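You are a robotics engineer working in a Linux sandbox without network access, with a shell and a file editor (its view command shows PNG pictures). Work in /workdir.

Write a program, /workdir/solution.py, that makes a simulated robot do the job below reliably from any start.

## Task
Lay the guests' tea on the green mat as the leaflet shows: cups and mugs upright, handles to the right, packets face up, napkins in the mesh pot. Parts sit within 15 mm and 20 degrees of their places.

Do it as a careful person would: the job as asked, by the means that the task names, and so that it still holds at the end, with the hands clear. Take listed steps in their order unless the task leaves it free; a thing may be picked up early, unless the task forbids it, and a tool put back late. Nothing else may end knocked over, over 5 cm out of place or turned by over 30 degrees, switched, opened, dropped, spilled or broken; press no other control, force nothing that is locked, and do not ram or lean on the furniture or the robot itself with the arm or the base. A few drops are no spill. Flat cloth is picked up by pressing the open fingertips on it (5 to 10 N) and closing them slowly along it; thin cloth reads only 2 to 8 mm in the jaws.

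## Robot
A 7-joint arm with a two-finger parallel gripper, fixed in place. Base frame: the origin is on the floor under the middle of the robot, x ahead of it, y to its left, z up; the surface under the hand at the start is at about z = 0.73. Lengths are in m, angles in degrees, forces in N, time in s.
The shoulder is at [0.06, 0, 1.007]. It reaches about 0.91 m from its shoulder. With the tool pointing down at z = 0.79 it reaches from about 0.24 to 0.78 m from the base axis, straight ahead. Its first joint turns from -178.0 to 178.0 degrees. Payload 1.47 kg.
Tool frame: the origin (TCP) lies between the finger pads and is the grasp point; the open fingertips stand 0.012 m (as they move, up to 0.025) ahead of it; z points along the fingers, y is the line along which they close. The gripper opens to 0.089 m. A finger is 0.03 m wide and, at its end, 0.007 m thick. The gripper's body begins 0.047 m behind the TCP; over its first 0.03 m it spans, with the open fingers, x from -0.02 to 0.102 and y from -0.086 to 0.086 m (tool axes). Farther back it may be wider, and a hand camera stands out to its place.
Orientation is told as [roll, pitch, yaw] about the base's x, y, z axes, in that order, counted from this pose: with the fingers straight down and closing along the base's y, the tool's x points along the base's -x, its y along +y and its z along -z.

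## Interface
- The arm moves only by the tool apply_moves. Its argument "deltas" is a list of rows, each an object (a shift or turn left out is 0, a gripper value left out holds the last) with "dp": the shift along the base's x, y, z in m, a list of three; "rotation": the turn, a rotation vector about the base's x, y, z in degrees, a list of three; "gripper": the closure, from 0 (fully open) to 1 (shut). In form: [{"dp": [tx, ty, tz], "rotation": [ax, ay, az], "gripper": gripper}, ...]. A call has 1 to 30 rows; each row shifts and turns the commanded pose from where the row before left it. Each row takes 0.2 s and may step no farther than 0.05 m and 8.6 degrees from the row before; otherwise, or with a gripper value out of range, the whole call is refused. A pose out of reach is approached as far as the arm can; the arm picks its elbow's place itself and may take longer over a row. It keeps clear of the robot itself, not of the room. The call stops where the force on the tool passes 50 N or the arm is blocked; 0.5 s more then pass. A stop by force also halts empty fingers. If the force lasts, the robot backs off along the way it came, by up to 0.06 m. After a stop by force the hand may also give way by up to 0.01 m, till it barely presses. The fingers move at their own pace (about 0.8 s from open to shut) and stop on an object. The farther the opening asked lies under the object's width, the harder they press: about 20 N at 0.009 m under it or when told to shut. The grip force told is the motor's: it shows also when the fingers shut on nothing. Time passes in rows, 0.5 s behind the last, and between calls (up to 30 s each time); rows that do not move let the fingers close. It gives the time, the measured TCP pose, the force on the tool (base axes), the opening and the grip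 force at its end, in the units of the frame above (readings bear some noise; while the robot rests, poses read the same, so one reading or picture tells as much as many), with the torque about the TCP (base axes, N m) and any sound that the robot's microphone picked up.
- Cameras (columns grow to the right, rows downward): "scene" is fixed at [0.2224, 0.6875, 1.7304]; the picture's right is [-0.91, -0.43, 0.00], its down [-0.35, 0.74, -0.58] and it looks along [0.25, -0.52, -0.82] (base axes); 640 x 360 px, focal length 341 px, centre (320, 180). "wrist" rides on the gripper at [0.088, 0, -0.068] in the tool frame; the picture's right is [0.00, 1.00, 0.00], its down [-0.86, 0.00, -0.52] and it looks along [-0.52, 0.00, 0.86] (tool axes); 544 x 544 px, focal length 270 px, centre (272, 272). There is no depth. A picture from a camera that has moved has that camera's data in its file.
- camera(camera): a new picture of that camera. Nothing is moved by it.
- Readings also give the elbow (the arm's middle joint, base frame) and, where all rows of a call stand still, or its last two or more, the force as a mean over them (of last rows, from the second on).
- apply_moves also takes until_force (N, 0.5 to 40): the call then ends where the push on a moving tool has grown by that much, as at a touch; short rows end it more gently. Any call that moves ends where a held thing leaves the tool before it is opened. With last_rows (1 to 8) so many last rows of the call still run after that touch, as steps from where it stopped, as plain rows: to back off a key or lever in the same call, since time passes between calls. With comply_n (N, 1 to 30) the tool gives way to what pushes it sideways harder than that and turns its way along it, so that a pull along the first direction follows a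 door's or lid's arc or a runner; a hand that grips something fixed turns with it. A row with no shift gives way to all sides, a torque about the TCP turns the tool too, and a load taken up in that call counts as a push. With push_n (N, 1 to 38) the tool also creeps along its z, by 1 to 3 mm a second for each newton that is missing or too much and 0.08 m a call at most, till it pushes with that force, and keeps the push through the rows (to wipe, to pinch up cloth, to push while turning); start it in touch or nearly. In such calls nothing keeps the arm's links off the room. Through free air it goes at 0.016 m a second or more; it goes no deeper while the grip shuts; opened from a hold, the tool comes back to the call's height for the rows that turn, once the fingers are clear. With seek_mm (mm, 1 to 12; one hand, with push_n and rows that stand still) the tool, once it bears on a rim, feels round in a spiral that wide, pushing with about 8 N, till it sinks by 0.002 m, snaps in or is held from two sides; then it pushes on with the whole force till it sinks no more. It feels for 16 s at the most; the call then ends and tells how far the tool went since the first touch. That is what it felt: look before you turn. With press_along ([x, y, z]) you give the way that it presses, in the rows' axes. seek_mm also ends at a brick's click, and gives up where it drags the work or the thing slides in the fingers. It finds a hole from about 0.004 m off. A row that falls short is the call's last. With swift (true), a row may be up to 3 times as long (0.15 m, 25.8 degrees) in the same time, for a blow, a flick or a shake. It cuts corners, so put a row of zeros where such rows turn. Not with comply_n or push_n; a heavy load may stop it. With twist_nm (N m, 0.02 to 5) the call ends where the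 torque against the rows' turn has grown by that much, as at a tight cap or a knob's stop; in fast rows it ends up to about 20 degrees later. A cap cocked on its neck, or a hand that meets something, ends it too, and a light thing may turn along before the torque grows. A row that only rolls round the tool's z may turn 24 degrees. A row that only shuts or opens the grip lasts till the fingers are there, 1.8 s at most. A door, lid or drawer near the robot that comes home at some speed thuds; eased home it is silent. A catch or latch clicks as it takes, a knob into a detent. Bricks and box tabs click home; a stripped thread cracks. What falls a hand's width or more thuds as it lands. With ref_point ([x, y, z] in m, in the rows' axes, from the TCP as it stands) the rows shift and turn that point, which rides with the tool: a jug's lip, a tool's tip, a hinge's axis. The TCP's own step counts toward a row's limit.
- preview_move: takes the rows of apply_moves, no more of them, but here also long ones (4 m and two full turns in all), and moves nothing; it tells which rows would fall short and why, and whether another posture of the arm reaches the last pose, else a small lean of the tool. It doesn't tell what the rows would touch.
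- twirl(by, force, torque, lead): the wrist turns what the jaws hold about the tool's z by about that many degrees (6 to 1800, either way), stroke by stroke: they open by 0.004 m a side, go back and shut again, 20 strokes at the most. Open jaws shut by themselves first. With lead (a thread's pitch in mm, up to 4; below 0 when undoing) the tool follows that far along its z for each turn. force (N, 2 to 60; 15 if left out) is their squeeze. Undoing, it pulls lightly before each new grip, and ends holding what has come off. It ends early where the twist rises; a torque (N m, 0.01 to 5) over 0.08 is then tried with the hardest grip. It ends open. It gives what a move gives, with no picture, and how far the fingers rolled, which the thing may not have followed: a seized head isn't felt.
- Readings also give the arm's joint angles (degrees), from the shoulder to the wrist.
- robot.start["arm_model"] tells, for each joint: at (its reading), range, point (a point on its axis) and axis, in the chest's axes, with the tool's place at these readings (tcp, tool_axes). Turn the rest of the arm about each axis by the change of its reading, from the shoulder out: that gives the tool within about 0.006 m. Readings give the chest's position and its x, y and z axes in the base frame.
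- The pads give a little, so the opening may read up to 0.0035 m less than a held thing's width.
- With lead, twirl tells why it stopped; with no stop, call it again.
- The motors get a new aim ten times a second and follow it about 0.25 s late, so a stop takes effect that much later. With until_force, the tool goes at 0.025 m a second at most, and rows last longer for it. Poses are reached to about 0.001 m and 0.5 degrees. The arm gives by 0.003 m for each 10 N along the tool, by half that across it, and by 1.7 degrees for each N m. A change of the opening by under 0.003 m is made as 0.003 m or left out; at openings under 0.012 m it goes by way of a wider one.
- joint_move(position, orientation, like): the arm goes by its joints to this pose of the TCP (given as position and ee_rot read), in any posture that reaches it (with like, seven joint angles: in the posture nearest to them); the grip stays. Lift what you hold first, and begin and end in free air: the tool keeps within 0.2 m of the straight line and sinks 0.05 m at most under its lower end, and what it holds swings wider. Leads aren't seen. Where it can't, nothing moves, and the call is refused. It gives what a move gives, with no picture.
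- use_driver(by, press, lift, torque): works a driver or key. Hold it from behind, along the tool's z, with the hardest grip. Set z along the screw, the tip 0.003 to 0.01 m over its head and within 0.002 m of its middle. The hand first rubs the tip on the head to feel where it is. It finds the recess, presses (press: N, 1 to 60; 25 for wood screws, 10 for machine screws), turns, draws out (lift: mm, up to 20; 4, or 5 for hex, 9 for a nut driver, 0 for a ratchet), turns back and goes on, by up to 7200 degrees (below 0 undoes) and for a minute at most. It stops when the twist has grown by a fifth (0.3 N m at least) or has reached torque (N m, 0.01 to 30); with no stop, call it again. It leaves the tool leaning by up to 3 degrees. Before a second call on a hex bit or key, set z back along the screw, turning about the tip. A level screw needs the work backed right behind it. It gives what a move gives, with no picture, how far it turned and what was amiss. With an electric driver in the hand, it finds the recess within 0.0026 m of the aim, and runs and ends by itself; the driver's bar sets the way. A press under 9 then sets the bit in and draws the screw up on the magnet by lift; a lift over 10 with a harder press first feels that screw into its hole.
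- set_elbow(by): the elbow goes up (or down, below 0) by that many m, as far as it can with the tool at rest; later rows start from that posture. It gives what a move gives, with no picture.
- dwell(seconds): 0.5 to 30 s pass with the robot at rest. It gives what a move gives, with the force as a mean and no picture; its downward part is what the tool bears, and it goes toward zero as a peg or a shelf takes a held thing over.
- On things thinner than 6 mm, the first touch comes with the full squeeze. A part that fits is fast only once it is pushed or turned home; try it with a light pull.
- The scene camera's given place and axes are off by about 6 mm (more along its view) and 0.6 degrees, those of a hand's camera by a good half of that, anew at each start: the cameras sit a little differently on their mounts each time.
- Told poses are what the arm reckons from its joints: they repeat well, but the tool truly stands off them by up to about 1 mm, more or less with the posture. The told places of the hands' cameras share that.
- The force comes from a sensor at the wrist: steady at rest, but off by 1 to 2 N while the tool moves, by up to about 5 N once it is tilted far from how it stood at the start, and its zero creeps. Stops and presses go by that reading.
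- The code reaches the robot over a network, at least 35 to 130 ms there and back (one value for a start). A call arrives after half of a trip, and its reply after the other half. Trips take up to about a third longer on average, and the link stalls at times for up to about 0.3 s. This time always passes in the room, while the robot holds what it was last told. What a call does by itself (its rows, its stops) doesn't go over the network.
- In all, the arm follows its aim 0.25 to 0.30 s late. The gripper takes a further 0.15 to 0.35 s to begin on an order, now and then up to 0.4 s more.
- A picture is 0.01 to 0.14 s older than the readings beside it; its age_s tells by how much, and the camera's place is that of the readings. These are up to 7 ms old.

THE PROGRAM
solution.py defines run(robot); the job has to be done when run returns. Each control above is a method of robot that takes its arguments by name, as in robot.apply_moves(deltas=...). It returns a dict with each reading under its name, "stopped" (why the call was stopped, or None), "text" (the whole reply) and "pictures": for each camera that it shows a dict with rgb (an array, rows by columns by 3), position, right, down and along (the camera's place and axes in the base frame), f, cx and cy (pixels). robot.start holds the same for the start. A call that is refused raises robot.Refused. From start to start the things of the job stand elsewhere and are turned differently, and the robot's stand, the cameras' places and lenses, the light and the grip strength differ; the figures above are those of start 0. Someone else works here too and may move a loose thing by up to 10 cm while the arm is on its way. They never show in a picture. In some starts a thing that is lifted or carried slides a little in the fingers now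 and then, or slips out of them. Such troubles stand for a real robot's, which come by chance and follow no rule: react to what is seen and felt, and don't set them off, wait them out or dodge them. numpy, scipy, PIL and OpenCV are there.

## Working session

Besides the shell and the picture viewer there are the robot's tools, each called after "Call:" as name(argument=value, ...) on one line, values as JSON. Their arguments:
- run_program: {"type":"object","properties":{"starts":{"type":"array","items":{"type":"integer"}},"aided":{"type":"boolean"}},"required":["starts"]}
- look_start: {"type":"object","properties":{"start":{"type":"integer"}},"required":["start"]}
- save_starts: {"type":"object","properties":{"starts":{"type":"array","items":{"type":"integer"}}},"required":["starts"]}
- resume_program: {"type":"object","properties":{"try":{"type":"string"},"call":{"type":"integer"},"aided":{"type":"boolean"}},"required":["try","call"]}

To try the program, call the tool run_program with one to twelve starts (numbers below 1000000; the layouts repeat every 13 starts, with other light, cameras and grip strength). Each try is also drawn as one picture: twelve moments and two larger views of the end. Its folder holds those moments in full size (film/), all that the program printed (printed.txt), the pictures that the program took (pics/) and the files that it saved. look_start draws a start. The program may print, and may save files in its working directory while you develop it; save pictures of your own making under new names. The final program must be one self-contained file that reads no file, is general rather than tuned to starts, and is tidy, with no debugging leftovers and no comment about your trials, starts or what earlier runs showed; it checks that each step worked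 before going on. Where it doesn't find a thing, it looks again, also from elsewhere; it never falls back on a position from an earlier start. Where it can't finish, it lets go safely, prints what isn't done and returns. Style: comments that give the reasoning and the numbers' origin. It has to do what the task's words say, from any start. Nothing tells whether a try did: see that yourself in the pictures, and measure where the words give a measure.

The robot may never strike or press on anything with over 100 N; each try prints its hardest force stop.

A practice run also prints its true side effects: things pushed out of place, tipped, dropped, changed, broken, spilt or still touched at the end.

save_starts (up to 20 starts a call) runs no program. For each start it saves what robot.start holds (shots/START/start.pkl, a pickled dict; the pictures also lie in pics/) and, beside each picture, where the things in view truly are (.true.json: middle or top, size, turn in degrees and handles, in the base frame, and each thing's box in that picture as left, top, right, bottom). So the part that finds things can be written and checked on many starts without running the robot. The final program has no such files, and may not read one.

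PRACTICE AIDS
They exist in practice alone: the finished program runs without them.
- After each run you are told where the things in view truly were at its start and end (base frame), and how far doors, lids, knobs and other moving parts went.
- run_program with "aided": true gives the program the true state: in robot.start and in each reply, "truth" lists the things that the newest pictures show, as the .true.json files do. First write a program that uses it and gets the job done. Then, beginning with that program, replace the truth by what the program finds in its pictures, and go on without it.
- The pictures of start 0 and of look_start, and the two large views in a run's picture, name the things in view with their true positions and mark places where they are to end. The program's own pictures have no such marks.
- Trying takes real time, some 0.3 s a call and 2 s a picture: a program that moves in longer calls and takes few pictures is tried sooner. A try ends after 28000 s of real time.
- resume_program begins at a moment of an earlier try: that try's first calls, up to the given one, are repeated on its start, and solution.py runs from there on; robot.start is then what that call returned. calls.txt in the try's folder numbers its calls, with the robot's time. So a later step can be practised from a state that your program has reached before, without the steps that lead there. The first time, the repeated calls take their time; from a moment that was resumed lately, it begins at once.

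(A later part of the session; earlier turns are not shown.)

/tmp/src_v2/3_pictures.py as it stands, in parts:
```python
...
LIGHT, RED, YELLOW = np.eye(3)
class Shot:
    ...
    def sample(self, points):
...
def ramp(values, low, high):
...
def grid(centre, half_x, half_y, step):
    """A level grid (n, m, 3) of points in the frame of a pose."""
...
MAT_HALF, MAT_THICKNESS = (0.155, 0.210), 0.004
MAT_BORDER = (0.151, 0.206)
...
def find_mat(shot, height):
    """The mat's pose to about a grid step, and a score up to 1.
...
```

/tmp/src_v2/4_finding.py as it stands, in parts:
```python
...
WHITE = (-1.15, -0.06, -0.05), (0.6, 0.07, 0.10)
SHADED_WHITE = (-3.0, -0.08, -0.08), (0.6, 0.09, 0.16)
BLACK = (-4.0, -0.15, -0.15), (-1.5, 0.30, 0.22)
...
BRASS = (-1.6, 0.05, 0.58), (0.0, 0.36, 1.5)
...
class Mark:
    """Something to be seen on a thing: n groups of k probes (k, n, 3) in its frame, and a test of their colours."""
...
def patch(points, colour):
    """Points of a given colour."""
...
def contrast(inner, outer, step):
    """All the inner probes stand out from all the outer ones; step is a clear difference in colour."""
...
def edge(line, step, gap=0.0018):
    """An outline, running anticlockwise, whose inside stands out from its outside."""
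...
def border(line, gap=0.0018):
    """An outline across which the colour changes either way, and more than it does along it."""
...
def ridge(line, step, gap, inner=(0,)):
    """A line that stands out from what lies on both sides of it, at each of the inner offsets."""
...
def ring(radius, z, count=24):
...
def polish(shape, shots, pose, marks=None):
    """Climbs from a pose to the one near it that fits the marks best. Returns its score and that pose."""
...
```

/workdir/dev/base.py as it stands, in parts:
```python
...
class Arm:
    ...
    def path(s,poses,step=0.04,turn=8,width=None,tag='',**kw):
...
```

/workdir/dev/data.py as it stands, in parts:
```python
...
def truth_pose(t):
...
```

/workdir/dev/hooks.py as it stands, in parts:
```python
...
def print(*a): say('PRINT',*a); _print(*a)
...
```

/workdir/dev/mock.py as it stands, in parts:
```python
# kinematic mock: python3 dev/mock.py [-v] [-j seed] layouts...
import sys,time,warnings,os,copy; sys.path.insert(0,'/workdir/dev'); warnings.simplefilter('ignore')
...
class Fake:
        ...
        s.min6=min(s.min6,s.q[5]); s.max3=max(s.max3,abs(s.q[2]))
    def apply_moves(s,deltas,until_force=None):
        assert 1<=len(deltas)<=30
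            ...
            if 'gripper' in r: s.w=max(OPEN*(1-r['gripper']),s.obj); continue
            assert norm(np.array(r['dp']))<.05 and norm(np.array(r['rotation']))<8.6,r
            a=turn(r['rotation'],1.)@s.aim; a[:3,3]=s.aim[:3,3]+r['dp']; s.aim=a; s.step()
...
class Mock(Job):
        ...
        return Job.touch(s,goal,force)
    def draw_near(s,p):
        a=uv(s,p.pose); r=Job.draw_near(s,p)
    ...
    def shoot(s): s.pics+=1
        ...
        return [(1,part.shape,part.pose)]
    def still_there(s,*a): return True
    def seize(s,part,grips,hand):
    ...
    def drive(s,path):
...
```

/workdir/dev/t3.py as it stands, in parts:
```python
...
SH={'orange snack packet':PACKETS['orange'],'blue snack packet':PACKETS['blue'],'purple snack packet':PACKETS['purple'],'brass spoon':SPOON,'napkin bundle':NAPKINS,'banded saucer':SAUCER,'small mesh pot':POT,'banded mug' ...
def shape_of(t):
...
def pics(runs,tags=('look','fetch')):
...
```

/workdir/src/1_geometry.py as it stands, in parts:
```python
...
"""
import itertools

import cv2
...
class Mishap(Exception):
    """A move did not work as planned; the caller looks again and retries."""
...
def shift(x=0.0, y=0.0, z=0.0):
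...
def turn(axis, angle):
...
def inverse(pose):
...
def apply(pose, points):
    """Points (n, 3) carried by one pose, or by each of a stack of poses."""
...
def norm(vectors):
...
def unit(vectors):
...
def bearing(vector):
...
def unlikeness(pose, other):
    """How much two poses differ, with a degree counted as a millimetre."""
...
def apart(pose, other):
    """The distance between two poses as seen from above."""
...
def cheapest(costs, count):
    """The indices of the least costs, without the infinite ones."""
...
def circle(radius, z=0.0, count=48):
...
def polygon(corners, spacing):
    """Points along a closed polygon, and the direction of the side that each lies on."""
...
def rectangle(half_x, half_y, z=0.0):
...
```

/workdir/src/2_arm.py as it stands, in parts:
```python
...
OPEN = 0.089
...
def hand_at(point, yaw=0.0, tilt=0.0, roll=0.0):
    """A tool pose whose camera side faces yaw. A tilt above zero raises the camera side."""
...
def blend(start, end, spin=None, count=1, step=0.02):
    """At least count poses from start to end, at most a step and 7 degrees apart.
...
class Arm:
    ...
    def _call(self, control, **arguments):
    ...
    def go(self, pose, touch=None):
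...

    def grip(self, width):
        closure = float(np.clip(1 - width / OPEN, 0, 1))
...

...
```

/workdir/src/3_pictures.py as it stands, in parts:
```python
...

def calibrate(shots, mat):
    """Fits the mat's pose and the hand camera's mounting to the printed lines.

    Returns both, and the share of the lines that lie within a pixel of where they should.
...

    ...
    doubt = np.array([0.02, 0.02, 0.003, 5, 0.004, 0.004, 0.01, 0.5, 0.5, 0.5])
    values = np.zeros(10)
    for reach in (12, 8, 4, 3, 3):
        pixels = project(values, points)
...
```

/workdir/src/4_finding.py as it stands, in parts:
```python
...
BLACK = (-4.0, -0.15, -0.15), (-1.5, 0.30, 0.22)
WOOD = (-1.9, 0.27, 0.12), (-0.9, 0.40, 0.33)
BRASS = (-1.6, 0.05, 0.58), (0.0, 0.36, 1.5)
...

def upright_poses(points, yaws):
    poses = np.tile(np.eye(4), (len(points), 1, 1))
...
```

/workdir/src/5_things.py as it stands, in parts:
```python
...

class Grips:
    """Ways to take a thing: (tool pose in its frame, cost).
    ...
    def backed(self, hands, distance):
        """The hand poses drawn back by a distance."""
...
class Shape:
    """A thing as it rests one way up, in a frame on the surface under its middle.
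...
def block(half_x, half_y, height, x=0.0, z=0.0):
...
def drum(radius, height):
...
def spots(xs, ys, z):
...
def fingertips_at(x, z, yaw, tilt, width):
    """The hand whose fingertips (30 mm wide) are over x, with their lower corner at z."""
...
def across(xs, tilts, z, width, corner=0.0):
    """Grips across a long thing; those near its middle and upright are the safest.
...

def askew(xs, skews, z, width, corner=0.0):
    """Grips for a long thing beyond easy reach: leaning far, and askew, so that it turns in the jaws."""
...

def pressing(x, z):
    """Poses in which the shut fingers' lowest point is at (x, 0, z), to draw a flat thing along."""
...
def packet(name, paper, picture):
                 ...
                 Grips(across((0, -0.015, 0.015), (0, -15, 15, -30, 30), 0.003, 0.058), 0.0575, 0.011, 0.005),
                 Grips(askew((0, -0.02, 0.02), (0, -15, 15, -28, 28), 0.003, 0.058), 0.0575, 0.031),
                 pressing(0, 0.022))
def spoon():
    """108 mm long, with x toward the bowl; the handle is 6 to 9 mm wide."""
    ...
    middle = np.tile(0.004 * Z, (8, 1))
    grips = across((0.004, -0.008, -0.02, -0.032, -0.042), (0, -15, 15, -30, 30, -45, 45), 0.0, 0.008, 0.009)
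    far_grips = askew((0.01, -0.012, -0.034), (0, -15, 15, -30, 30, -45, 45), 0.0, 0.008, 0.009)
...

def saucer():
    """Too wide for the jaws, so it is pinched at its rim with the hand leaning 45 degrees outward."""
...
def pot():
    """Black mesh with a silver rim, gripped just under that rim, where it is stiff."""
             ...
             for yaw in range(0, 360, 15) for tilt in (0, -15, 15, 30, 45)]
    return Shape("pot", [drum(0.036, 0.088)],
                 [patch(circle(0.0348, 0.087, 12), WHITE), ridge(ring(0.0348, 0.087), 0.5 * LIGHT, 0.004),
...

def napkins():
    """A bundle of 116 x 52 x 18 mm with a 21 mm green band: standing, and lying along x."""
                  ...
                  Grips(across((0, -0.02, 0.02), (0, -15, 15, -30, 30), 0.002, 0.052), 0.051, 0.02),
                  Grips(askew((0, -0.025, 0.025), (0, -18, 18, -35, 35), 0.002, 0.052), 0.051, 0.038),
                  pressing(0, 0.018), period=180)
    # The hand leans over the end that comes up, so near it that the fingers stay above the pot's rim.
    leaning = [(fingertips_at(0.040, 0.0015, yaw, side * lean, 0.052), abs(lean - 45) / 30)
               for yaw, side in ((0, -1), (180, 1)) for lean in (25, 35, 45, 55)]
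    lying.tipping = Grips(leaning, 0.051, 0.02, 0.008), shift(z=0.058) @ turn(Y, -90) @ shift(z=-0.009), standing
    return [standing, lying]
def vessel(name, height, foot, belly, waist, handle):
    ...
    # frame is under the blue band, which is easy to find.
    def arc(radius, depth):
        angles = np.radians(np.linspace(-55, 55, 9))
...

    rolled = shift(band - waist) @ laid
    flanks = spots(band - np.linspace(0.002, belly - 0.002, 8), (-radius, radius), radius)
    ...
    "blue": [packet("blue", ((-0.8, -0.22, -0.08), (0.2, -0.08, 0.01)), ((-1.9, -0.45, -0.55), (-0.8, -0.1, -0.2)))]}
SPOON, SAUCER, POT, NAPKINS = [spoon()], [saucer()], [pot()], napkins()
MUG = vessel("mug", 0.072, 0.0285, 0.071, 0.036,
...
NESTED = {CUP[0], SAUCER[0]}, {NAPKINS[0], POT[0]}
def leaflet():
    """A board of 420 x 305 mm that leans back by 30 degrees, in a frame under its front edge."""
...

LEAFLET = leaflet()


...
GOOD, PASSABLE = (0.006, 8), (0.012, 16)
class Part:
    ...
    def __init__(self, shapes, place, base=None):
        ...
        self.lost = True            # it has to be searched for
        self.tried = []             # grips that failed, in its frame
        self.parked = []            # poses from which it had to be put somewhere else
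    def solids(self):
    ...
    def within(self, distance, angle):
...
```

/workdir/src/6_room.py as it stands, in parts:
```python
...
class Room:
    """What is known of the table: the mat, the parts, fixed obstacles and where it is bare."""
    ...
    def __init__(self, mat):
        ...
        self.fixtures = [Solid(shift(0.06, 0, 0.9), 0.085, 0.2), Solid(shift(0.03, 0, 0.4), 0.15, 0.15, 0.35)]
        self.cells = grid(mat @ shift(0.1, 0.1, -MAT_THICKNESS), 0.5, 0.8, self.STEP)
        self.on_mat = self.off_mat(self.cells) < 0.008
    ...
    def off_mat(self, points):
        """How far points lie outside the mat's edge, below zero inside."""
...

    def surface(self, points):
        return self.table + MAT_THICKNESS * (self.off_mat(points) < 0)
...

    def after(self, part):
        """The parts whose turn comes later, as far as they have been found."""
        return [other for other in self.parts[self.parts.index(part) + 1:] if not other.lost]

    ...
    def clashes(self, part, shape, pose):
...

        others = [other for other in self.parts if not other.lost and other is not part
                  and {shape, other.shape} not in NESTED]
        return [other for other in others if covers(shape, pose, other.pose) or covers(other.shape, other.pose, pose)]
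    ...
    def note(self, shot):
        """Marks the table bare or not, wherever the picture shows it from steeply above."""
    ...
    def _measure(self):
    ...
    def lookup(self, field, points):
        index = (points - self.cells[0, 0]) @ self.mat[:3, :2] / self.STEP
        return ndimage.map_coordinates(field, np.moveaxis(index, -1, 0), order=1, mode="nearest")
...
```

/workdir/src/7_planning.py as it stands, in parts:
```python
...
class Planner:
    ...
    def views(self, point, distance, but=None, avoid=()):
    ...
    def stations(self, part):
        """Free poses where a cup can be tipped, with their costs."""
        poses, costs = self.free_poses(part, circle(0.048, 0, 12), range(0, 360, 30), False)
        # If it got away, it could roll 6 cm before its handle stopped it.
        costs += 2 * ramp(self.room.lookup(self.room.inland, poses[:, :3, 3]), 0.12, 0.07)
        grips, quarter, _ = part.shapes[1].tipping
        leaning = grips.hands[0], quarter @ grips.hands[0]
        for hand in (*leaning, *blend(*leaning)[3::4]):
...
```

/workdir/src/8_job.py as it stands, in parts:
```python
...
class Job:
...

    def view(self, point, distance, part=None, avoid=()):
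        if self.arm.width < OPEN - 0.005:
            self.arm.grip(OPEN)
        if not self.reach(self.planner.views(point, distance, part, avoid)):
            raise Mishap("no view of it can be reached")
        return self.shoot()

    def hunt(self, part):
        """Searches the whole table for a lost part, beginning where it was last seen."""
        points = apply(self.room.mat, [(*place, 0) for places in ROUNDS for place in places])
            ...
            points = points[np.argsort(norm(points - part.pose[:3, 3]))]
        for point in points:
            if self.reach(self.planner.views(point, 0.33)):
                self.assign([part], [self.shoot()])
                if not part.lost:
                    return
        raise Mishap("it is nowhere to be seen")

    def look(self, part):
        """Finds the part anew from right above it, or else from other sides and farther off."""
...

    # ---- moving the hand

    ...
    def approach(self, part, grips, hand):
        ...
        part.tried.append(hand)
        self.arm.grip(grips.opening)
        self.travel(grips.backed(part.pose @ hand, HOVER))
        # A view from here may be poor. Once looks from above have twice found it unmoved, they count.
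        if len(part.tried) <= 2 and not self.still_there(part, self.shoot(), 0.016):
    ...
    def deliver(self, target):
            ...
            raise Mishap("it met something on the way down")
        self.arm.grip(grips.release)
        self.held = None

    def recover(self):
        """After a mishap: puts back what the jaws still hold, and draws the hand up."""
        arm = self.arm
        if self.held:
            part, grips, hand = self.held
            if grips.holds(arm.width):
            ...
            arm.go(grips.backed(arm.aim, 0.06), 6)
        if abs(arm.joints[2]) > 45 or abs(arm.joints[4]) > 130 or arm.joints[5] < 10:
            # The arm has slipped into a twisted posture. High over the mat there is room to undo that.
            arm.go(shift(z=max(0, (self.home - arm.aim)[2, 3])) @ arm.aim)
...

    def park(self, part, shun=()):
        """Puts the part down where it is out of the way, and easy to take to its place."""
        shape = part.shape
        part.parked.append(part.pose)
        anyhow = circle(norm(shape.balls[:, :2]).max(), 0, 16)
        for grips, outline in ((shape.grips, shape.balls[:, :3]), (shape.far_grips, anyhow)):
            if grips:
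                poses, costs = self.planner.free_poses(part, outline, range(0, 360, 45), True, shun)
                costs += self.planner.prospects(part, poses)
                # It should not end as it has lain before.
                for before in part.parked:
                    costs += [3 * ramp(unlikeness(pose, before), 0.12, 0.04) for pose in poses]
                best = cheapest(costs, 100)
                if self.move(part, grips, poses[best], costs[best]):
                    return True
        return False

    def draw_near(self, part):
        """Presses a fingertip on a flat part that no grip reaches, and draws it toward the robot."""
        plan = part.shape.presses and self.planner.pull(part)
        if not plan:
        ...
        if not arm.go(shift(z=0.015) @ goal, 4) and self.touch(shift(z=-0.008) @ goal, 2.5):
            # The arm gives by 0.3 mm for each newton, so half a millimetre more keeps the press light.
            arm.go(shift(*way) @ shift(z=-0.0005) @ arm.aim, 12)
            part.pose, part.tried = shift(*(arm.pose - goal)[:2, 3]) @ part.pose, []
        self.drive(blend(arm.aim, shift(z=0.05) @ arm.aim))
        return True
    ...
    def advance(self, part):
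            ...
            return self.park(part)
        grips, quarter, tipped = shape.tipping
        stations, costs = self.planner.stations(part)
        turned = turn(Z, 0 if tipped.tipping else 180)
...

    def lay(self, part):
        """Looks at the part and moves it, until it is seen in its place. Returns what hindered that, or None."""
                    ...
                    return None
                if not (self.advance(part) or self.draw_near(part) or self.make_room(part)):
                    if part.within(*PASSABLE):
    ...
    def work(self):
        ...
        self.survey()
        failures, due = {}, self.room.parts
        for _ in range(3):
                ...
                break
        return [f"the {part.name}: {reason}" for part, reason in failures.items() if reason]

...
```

```bash
cd /workdir && dev/l.sh 017_start34 'FETCH spoon|LOOK spoon' 110; python3 - <<'E'
def sub(f,*pairs):
    s=open(f).read()
    for a,b in pairs:
        if isinstance(a,tuple): i=s.index(a[0]); a=s[i:s.index(a[1],i)]
        assert s.count(a)==1,(f,a,s.count(a))
        s=s.replace(a,b)
    open(f,'w').write(s)
open('dev/ed.py','w').write('''def sub(f,*pairs):
    f='/workdir/'+f; s=open(f).read()
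    for a,b in pairs:
        if isinstance(a,tuple): i=s.index(a[0]); a=s[i:s.index(a[1],i) if a[1] else None]
        assert s.count(a)==1,(f,a,s.count(a))
        s=s.replace(a,b)
    open(f,'w').write(s)
''')
sub('src/2_arm.py',('''    def grip(self, width):''','''    def drag(self, way, force):
        """Shifts the hand slowly by a level way while it presses down with the force, and lifts it off."""
        rows = [{"dp": [0, 0, 0]}] * 4 + [{"dp": (way / 26).tolist()}] * 26
        self._call(self.robot.apply_moves, deltas=rows, push_n=force, press_along=[0, 0, -1])
        self._call(self.robot.apply_moves, deltas=[{"dp": [0, 0, 0.01]}] * 2)
        self.aim = self.pose

    def grip(self, width):'''))
sub('src/4_finding.py',('''WOOD = (''','''MESH = (-4.0, -0.15, -0.15), (-1.3, 0.18, 0.18)
WOOD = ('''),
('''def upright_poses(''','''def arch(radius, x, z):
    """A line over the top of a cylinder that lies along x with its axis at z."""
    angles = np.radians(np.linspace(-55, 55, 9))
    return np.column_stack([np.full(9, x), radius * np.sin(angles), z + radius * np.cos(angles)]), np.tile(Y, (9, 1))


def upright_poses('''))
sub('src/5_things.py',
(('''def askew(''','''def pressing'''),'''def askew(xs, skews, tilts, z, width, corner=0.0):
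    """Grips for a long thing that is hard to get at: leaning far, or askew, so that it turns in the jaws."""
    turns = [(x, skew, shift(x) @ turn(Z, skew) @ shift(-x)) for x in xs for skew in skews]
    return [(turned @ hand, cost + abs(skew) / 30, turned) for x, skew, turned in turns
            for hand, cost in across((x,), tilts, z, width, corner)]


def over_end(leans):
    """The yaws and tilts of a hand that leans toward +x, over the end of a thing that is to come up."""
    return [(yaw, side * lean) for lean in leans for yaw, side in ((0, -1), (180, 1))]


'''),
("(0, -15, 15, -28, 28), 0.003","(0, -15, 15, -28, 28), FAR_TILTS, 0.003"),
("(0, -18, 18, -35, 35), 0.002","(0, -18, 18, -35, 35), FAR_TILTS, 0.002"),
('''class Grips:''','''FAR_TILTS = -45, -30, -15, 15, 30, 45, 55


class Grips:'''),
(("    grips = across((0.004","def saucer"),'''    grips = across((0.004, -0.008, -0.02, -0.032, -0.042), (0, -15, 15, -30, 30), 0.0, 0.008, 0.009)
    # A corner of the fingertips is too small to turn it far.
    far_grips = (askew((0.01, -0.012, -0.034), (-15, 15, -30, 30, -45, 45), (0, -15, 15), 0.0, 0.008, 0.009)
                 + askew((0.01, -0.012, -0.034), (0, -15, 15), (-30, 30, -45, 45), 0.0, 0.008, 0.009))
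    face_up, face_down = (
        Shape("spoon", [block(0.039, 0.0045, 0.006, x=-0.015), block(0.016, 0.011, 0.007, x=0.039)],
              [patch(middle[:1], BRASS), contrast([middle], [circle(0.011, 0.004, 8)], 0.25 * YELLOW)],
              [patch(handle, BRASS), patch(spots((0.032, 0.039, 0.046), (-0.006, 0, 0.006), 0.004), BRASS),
               ridge((handle, np.tile(X, (9, 1))), 0.35 * YELLOW, 0.006),
               edge(polygon(bowl, 0.006), 0.3 * YELLOW),
               edge((ends, np.array([-Y, Y])), 0.25 * YELLOW, 0.003)],
              Grips(grips, 0.0075, 0.014, 0.007, feel=True),
              Grips(far_grips, 0.0075, 0.04, feel=True),
              pressing(0.039, 0.002)) for _ in range(2))
    # Stood on its bowl 20 degrees past upright, it comes down on its other side when it is let go.
    raising = [(turn(Z, 180) @ shift(0.042) @ turn(Z, yaw) @ fingertips_at(0.009 * np.sign(tilt), 0, 0, tilt, 0.008),
                abs(abs(tilt) - 52) / 30) for yaw, tilt in over_end((52, 45, 58))]
    face_down.tipping = (Grips(raising, 0.0075, 0.014, 0.004, feel=True),
                         shift(0.054) @ turn(Z, 180) @ turn(Y, 110) @ shift(-0.054, 0, -0.003), face_up)
    return face_up, face_down


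'''),
(('''    return Shape("pot", [drum''','''def napkins'''),'''    upright = Shape("pot", [drum(0.036, 0.088)],
                    [patch(circle(0.0348, 0.087, 12), WHITE), ridge(ring(0.0348, 0.087), 0.5 * LIGHT, 0.004),
                     patch(np.vstack([circle(0.02, 0.04, 6), circle(0.02, 0.01, 6)]), BLACK)], [],
                    Grips(grips, 0.0705, 0.0185, 0.014), period=15)

    # Fallen on its side it has its rim toward +x. The TCP stays 8 mm short of its axis.
    def gripping(x, options):
        hands = [hand_at((x, 0, 0.036), yaw, tilt) @ shift(z=-0.008) for yaw, tilt in options]
        return Grips([(hand, abs(tilt) / 60) for hand, (_, tilt) in zip(hands, options)], 0.0705, 0.0185, 0.014)

    laid = shift(z=0.036) @ turn(Y, 90) @ shift(z=-0.044)
    flanks = spots(np.linspace(-0.04, 0.035, 8), (-0.0355, 0.0355), 0.036), np.tile(X, (16, 1))
    fallen = Shape("pot", [drum(0.036, 0.088).moved(laid)], [patch(circle(0.024, 0.062, 12), MESH)],
                   [ridge(arch(0.0355, 0.043, 0.036), 0.3 * LIGHT, 0.004), patch(arch(0.0355, 0.043, 0.036)[0], SHADED_WHITE),
                    patch(np.vstack([arch(0.035, x, 0.036)[0] for x in (-0.04, -0.02, 0.02)]), MESH),
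                    border(flanks, 0.003), border(arch(0.035, -0.044, 0.036), 0.003)],
                   gripping(0.02, list(itertools.product((0, 180), (0, -20, 20)))))
    fallen.tipping = gripping(0.027, over_end((35, 45, 55, 25))), inverse(laid), upright
    return [upright, fallen]


'''),
(('''    leaning = [(fingertips_at(0.040''','''    lying.tipping = Grips(leaning'''),'''    leaning = [(fingertips_at(0.040, 0.0015, yaw, tilt, 0.052), abs(abs(tilt) - 45) / 30)
               for yaw, tilt in over_end((25, 35, 45, 55))]
'''),
(('''    def arc(radius, depth):''','''    rolled = '''),'''    def arc(across, depth):
        return arch(across, band - depth, radius)

'''),
("SPOON, SAUCER, POT, NAPKINS = [spoon()], [saucer()], [pot()], napkins()","(*SPOON, FACE_DOWN), SAUCER, POT, NAPKINS = spoon(), [saucer()], pot(), napkins()"),
('''LEAFLET = leaflet()
''','''def printed_mat():
    """The mat's border line; its long and its short sides each tell of a shift across them."""
    points, tangents = polygon(rectangle(*MAT_BORDER), 0.015)
    sides = [ridge((points[which], tangents[which]), 0.2 * LIGHT, 0.003) for which in (tangents.T[:2] != 0)]
    return Shape("mat", [block(*MAT_HALF, 0.001, z=-MAT_THICKNESS)], [], sides, None)


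LEAFLET, MAT = leaflet(), printed_mat()
'''),
('''        self.tried = []             # grips''','''        self.dropped = False        # it may have turned over
        self.tried = []             # grips'''))
sub('src/3_pictures.py',
('''def calibrate(shots, mat):
    """Fits the mat's pose and the hand camera's mounting to the printed lines.
''','''def calibrate(shots, mat, mounted=False):
    """Fits the mat's pose, and unless that is known the hand camera's mounting, to the printed lines.
'''),
('''    values = np.zeros(10)
''','''    if mounted:
        doubt[[2, 4, 5, 6, 7, 8, 9]] /= 100
    values = np.zeros(10)
'''))
sub('src/6_room.py',
('''        self.cells = grid(mat @''','''        self.axes = mat[:3, :2]
        self.cells = grid(mat @'''),
("@ self.mat[:3, :2] / self.STEP","@ self.axes / self.STEP"),
('''    def surface(self''','''    def move_mat(self, mat):
        """Takes note that the mat has been shifted, with all that lies on it."""
        change = mat @ inverse(self.mat)
        for part in self.parts:
            part.place = change @ part.place
            if part.pose is not None and self.off_mat(part.pose[:3, 3]) < 0:
                part.pose = change @ part.pose
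        self.mat = mat
        self.on_mat = self.off_mat(self.cells) < 0.008
        self._measure()

    def surface(self'''))
sub('src/7_planning.py',
('''        """Free poses where a cup can be tipped, with their costs."""
        poses, costs = self.free_poses(part, circle(0.048, 0, 12), range(0, 360, 30), False)
        # If it got away, it could roll 6 cm before its handle stopped it.''','''        """Free poses where the part can be tipped, with their costs."""
        grips, quarter, tipped = part.shape.tipping
        poses, costs = self.free_poses(part, circle(0.06 if tipped in SPOON else 0.048, 0, 12), range(0, 360, 30), False)
        # If a cup got away, it could roll 6 cm before its handle stopped it.'''),
("        grips, quarter, _ = part.shapes[1].tipping\n",""))
sub('src/8_job.py',
(('''    def view(self, point''','''    def hunt'''),'''    def view(self, point, distance, part=None, avoid=()):
        if self.arm.width < OPEN - 0.005:
            self.arm.grip(OPEN)
        self.unwind()
        if not self.reach(self.planner.views(point, distance, part, avoid)):
            raise Mishap("no view of it can be reached")
        return self.shoot()

'''),
(('''        for point in points:
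            if self.reach(self.planner.views''','''        raise Mishap("it is nowhere'''),'''        for point in points:
            with contextlib.suppress(Mishap):
                self.assign([part], [self.view(point, 0.33)])
                if not part.lost:
                    return
'''),
(('''    def look(self, part):''','''    # ---- moving the hand'''),'''    def update(self, part, shot, span):
        """Takes the best find of the part within the span from where it was. False if there is none."""
        before = part.pose
        finds = self.finds(part, shot, grid(shift(*before[:3, 3]), span, span, 0.003).reshape(-1, 3))
        if finds:
            _, part.shape, part.pose = max(finds, key=lambda find: find[0] - 0.3 * apart(find[2], before))
            if apart(part.pose, before) > 0.015:
                part.tried = []
        return bool(finds)

    def look(self, part):
        """Finds the part anew from right above it, or else from other sides and farther off."""
        if part.lost:
            self.hunt(part)
        room, used = self.room, []
        for distance in (0.25, 0.25, 0.3, 0.36, 0.42):
            aimed = part.pose
            shot = self.view(aimed[:3, 3] + part.shape.height / 2 * Z, distance, part, used)
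            self.follow_mat(shot)
            if not self.update(part, shot, 0.55 * distance):
                used.append(shot.pose[:3, 3])
                continue
            # Its neighbours may have been pushed.
            for other in room.after(None):
                if other is not part and apart(other.pose, part.pose) < 0.2 and self.still_there(other, shot, 0.004) is False:
                    self.update(other, shot, 0.1)
            room.note(shot)
            if apart(part.pose, aimed) < 0.04:
                if part.dropped and part.shape in SPOON and self.face_down(part):
                    part.shape = FACE_DOWN
                return
        part.lost = True
        raise Mishap("it is not to be seen")

    def face_down(self, spoon):
        return False

    def follow_mat(self, shot):
        """If the picture does not show the mat where it was, finds it anew from high above."""
        room = self.room
        if self.shows(shot, MAT, room.mat, room.solids(), 0.004) is False:
            shots = [self.view(room.mat[:3, 3], 0.36)]
            # The things on it spoil its outline, so the place where it was is tried too.
            fits = [calibrate(copy.deepcopy(shots), guess, True) for guess in (room.mat, find_mat(shots[0], room.mat[2, 3])[1])]
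            mat, _, quality = max(fits, key=lambda fit: fit[2])
            if quality > 0.3:
                room.move_mat(mat)

    def still_there(self, part, shot, leeway):
        return self.shows(shot, part.shape, part.pose, self.room.solids(part) + part.solids()[:1], leeway)

    def shows(self, shot, shape, pose, solids, leeway):
        """Whether the marks that the solids leave in sight show the shape at the pose. None if none are in sight."""
        eye, marks = shot.pose[:3, 3], []
        for mark in shape.round_marks + shape.marks:
            points = apply(pose, mark.probes)
            hidden = self.room.hidden(eye, points + 0.008 * unit(eye - points), solids)
            plain = (np.isfinite(shot.sample(points)[..., 0]) & ~hidden).all(axis=0)
            if plain.mean() > 0.3:
                marks.append(Mark(mark.probes[:, plain], mark.test))
        if not marks:
            return None
        # The tray and the spoon rest raise a part by up to 10 mm.
        for rise in (0, 0.005, 0.01):
            score, seen = polish(shape, [shot], shift(z=rise) @ pose, marks)
            if score > 0.55 and unlikeness(shift(z=-rise) @ seen, pose) < leeway:
                return True
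        return False

'''),
('''            arm.grip(grips.release)
            self.held = None
            arm.go(grips.backed(arm.aim, 0.06), 6)
''','''            arm.grip(grips.release)
            self.held, part.dropped = None, True
            arm.go(grips.backed(arm.aim, 0.06), 6)

    def unwind(self):
        """With the upper arm upright, the first and third joint can wind up against each other."""
        arm = self.arm
'''),
('''        if abs(arm.joints[2]) > 45 or abs(arm.joints[4]) > 130 or arm.joints[5] < 10:
            # The arm has slipped into a twisted posture. High over the mat there is room to undo that.''','''        if abs(arm.joints[2]) > 60 or abs(arm.joints[4]) > 130 or arm.joints[5] < 10:
            # High over the mat there is room to undo that.'''),
('''            self.arm.grip(grips.opening)
            self.arm.go(grips.backed(self.arm.aim, HOVER))
''','''            part.dropped = True
            self.arm.grip(grips.opening)
            self.arm.go(grips.backed(self.arm.aim, HOVER))
'''),
(('''    def park(self, part''','''    def draw_near'''),'''    def park(self, part, shun=()):
        """Gets the part to where it is out of the way, and easy to take to its place. False if there is no way to."""
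        shape = part.shape
        part.parked.append(part.pose)

        def carry(grips, outline):
            poses, costs = self.planner.free_poses(part, outline, range(0, 360, 45), True, shun)
            costs += self.planner.prospects(part, poses)
            # It should not end as it has lain before.
            for before in part.parked:
                costs += [3 * ramp(unlikeness(pose, before), 0.12, 0.04) for pose in poses]
            best = cheapest(costs, 100)
            return self.move(part, grips, poses[best], costs[best])

        # Drawing it nearer is surer than a far grip, so it gets the first three turns.
        return (carry(shape.grips, shape.balls[:, :3]) or len(part.parked) <= 3 and self.draw_near(part)
                or shape.far_grips and carry(shape.far_grips, circle(norm(shape.balls[:, :2]).max(), 0, 16))
                or self.draw_near(part))

'''),
(('''            # The arm gives by 0.3 mm for each''','''        self.drive(blend(arm.aim, shift(z=0.05)'''),'''            # 4 N is well under what dents soft food.
            arm.drag(way, 4)
            part.pose, part.tried = shift(*(arm.pose - goal)[:2, 3]) @ part.pose, []
'''),
(('''        grips, quarter, tipped = shape.tipping
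        stations''','''    def lay('''),'''        grips, quarter, _ = shape.tipping
        stations, costs = self.planner.stations(part)
        return (self.move(part, grips, stations @ quarter, costs) or self.move(part, shape.grips, stations, costs)
                or self.draw_near(part))

'''),
("self.advance(part) or self.draw_near(part) or self.make_room(part)","self.advance(part) or self.make_room(part)"),
(('''        failures, due = {}, self.room.parts''','''        return [f"the {part.name}'''),'''        parts = self.room.parts
        failures, due = dict.fromkeys(parts), parts
        for _ in range(3):
            # A part that is seen pushed from its place comes before all the later ones again.
            for _ in range(2 * len(parts)):
                if due:
                    part = due[0]
                    on_nothing = part.base is not None and not part.base.within(*PASSABLE)
                    failures[part] = f"the {part.base.name} for it is not in place" if on_nothing else self.lay(part)
                    due = [other for other in parts if other in due[1:] or not (failures[other] or other.within(*PASSABLE))]
            # This view also leaves the hand open and clear of everything.
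            shot = self.view(self.room.mat[:3, 3], 0.34)
            self.follow_mat(shot)
            due = [part for part in parts if failures[part] or not self.still_there(part, shot, 0.008)]
            if not due:
                break
'''))
sub('src/8_job.py',("room.after(None)","room.found()"))
sub('src/6_room.py',('''    def after(self, part):
        """The parts whose turn comes later, as far as they have been found."""
        return [other for other in self.parts[self.parts.index(part) + 1:] if not other.lost]''','''    def found(self):
        return [part for part in self.parts if not part.lost]

    def after(self, part):
        """The parts whose turn comes later, as far as they have been found."""
        return [other for other in self.found() if self.parts.index(other) > self.parts.index(part)]'''),
('''        others = [other for other in self.parts if not other.lost and other is not part
                  and {shape, other.shape} not in NESTED]''','''        others = [other for other in self.found() if other is not part and {shape, other.shape} not in NESTED]'''))
sub('src/1_geometry.py',("import itertools\n","import contextlib\nimport copy\nimport itertools\n"))
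sub('dev/mock.py',("    def still_there(s,*a): return True","    def shows(s,*a): return True"),("until_force=None):","until_force=None,**k):"),("norm(np.array(r['rotation']))<8.6","norm(np.array(r.setdefault('rotation',[0,0,0])))<8.6"))
E
./build.sh; cat > dev/t11.py <<'E'
# mat check + neighbours on stored look pictures; fallen pot finds
import sys; sys.path.insert(0,'/workdir/dev')
from t3 import *
from collections import Counter
C=Counter(); J=Job.__new__(Job); bad=[]
for P in pics(sys.argv[1:],('look','final')):
    mat,mo,ti=P['cal']; s=shot(P,mo,ti); J.room=Room.__new__(Room); sol=[]
    for t in P['truth']:
        if t['name'] in SH:
            sh=SH[t['name']][shape_of(t)]; sol+=[x.moved(truth_pose(t)) for x in sh.solids]
    moved=P['id'].startswith('017_27') and int(P['id'][-3:])>=24
    r=J.shows(s,MAT,mat,sol,.004); C[(moved,r)]+=1
    if r is not None and r==moved: bad.append(P['id'])
    if moved and P['tag']=='final':
        for g in (mat,find_mat(s,mat[2,3])[1]):
            m,_,q=calibrate([copy.deepcopy(s)],g,True); print(P['id'],m[:3,3].round(4),bearing(m[:,0]).round(1),round(q,2))
print(C,bad[:20])
E
python3 dev/t11.py 017
```

```text
LOOK spoon 0 (0.142 0.311 -0.004 -81) ERR [ 1.3 -2.7] dyaw 2 tilt 0 foot 0.741
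FETCH spoon [-0.045  0.     0.028] yaw -0 lean 15
LOOK spoon 0 (-0.081 -0.178 0.000 0) ERR [ 1.  -1.2] dyaw 0 tilt 0 foot 0.734
LOOK spoon 0 (0.204 0.368 -0.004 -81) ERR [ 1.3 -4. ] dyaw 1 tilt 0 foot 0.730
FETCH spoon [-0.031 -0.001  0.029] yaw -15 lean 30
LOOK spoon 0 (-0.001 -0.290 -0.004 -104) ERR [-0.6 -2.2] dyaw -0 tilt 0 foot 0.730
FETCH spoon [-0.032  0.     0.025] yaw 0 lean 0
LOOK spoon 0 (-0.079 0.067 0.000 0) ERR [ 1.3 -0.7] dyaw 0 tilt 0 foot 0.734
1948 solution.py
017_27:079 [0.4225 0.0345 0.7332] -0.7 0.09
017_27:079 [0.4342 0.0679 0.7332] 3.3 0.54
017_27:102 [0.4265 0.0253 0.7332] -2.6 0.14
017_27:102 [0.4338 0.0683 0.7332] 3.3 0.6
017_27:155 [0.4232 0.0404 0.7332] -1.1 0.13
017_27:155 [0.434  0.068  0.7332] 3.3 0.6
Counter({(False, True): 220, (True, False): 75, (False, None): 62, (True, None): 13, (False, False): 3}) ['017_31:054', '017_38:041', '017_38:054']
```

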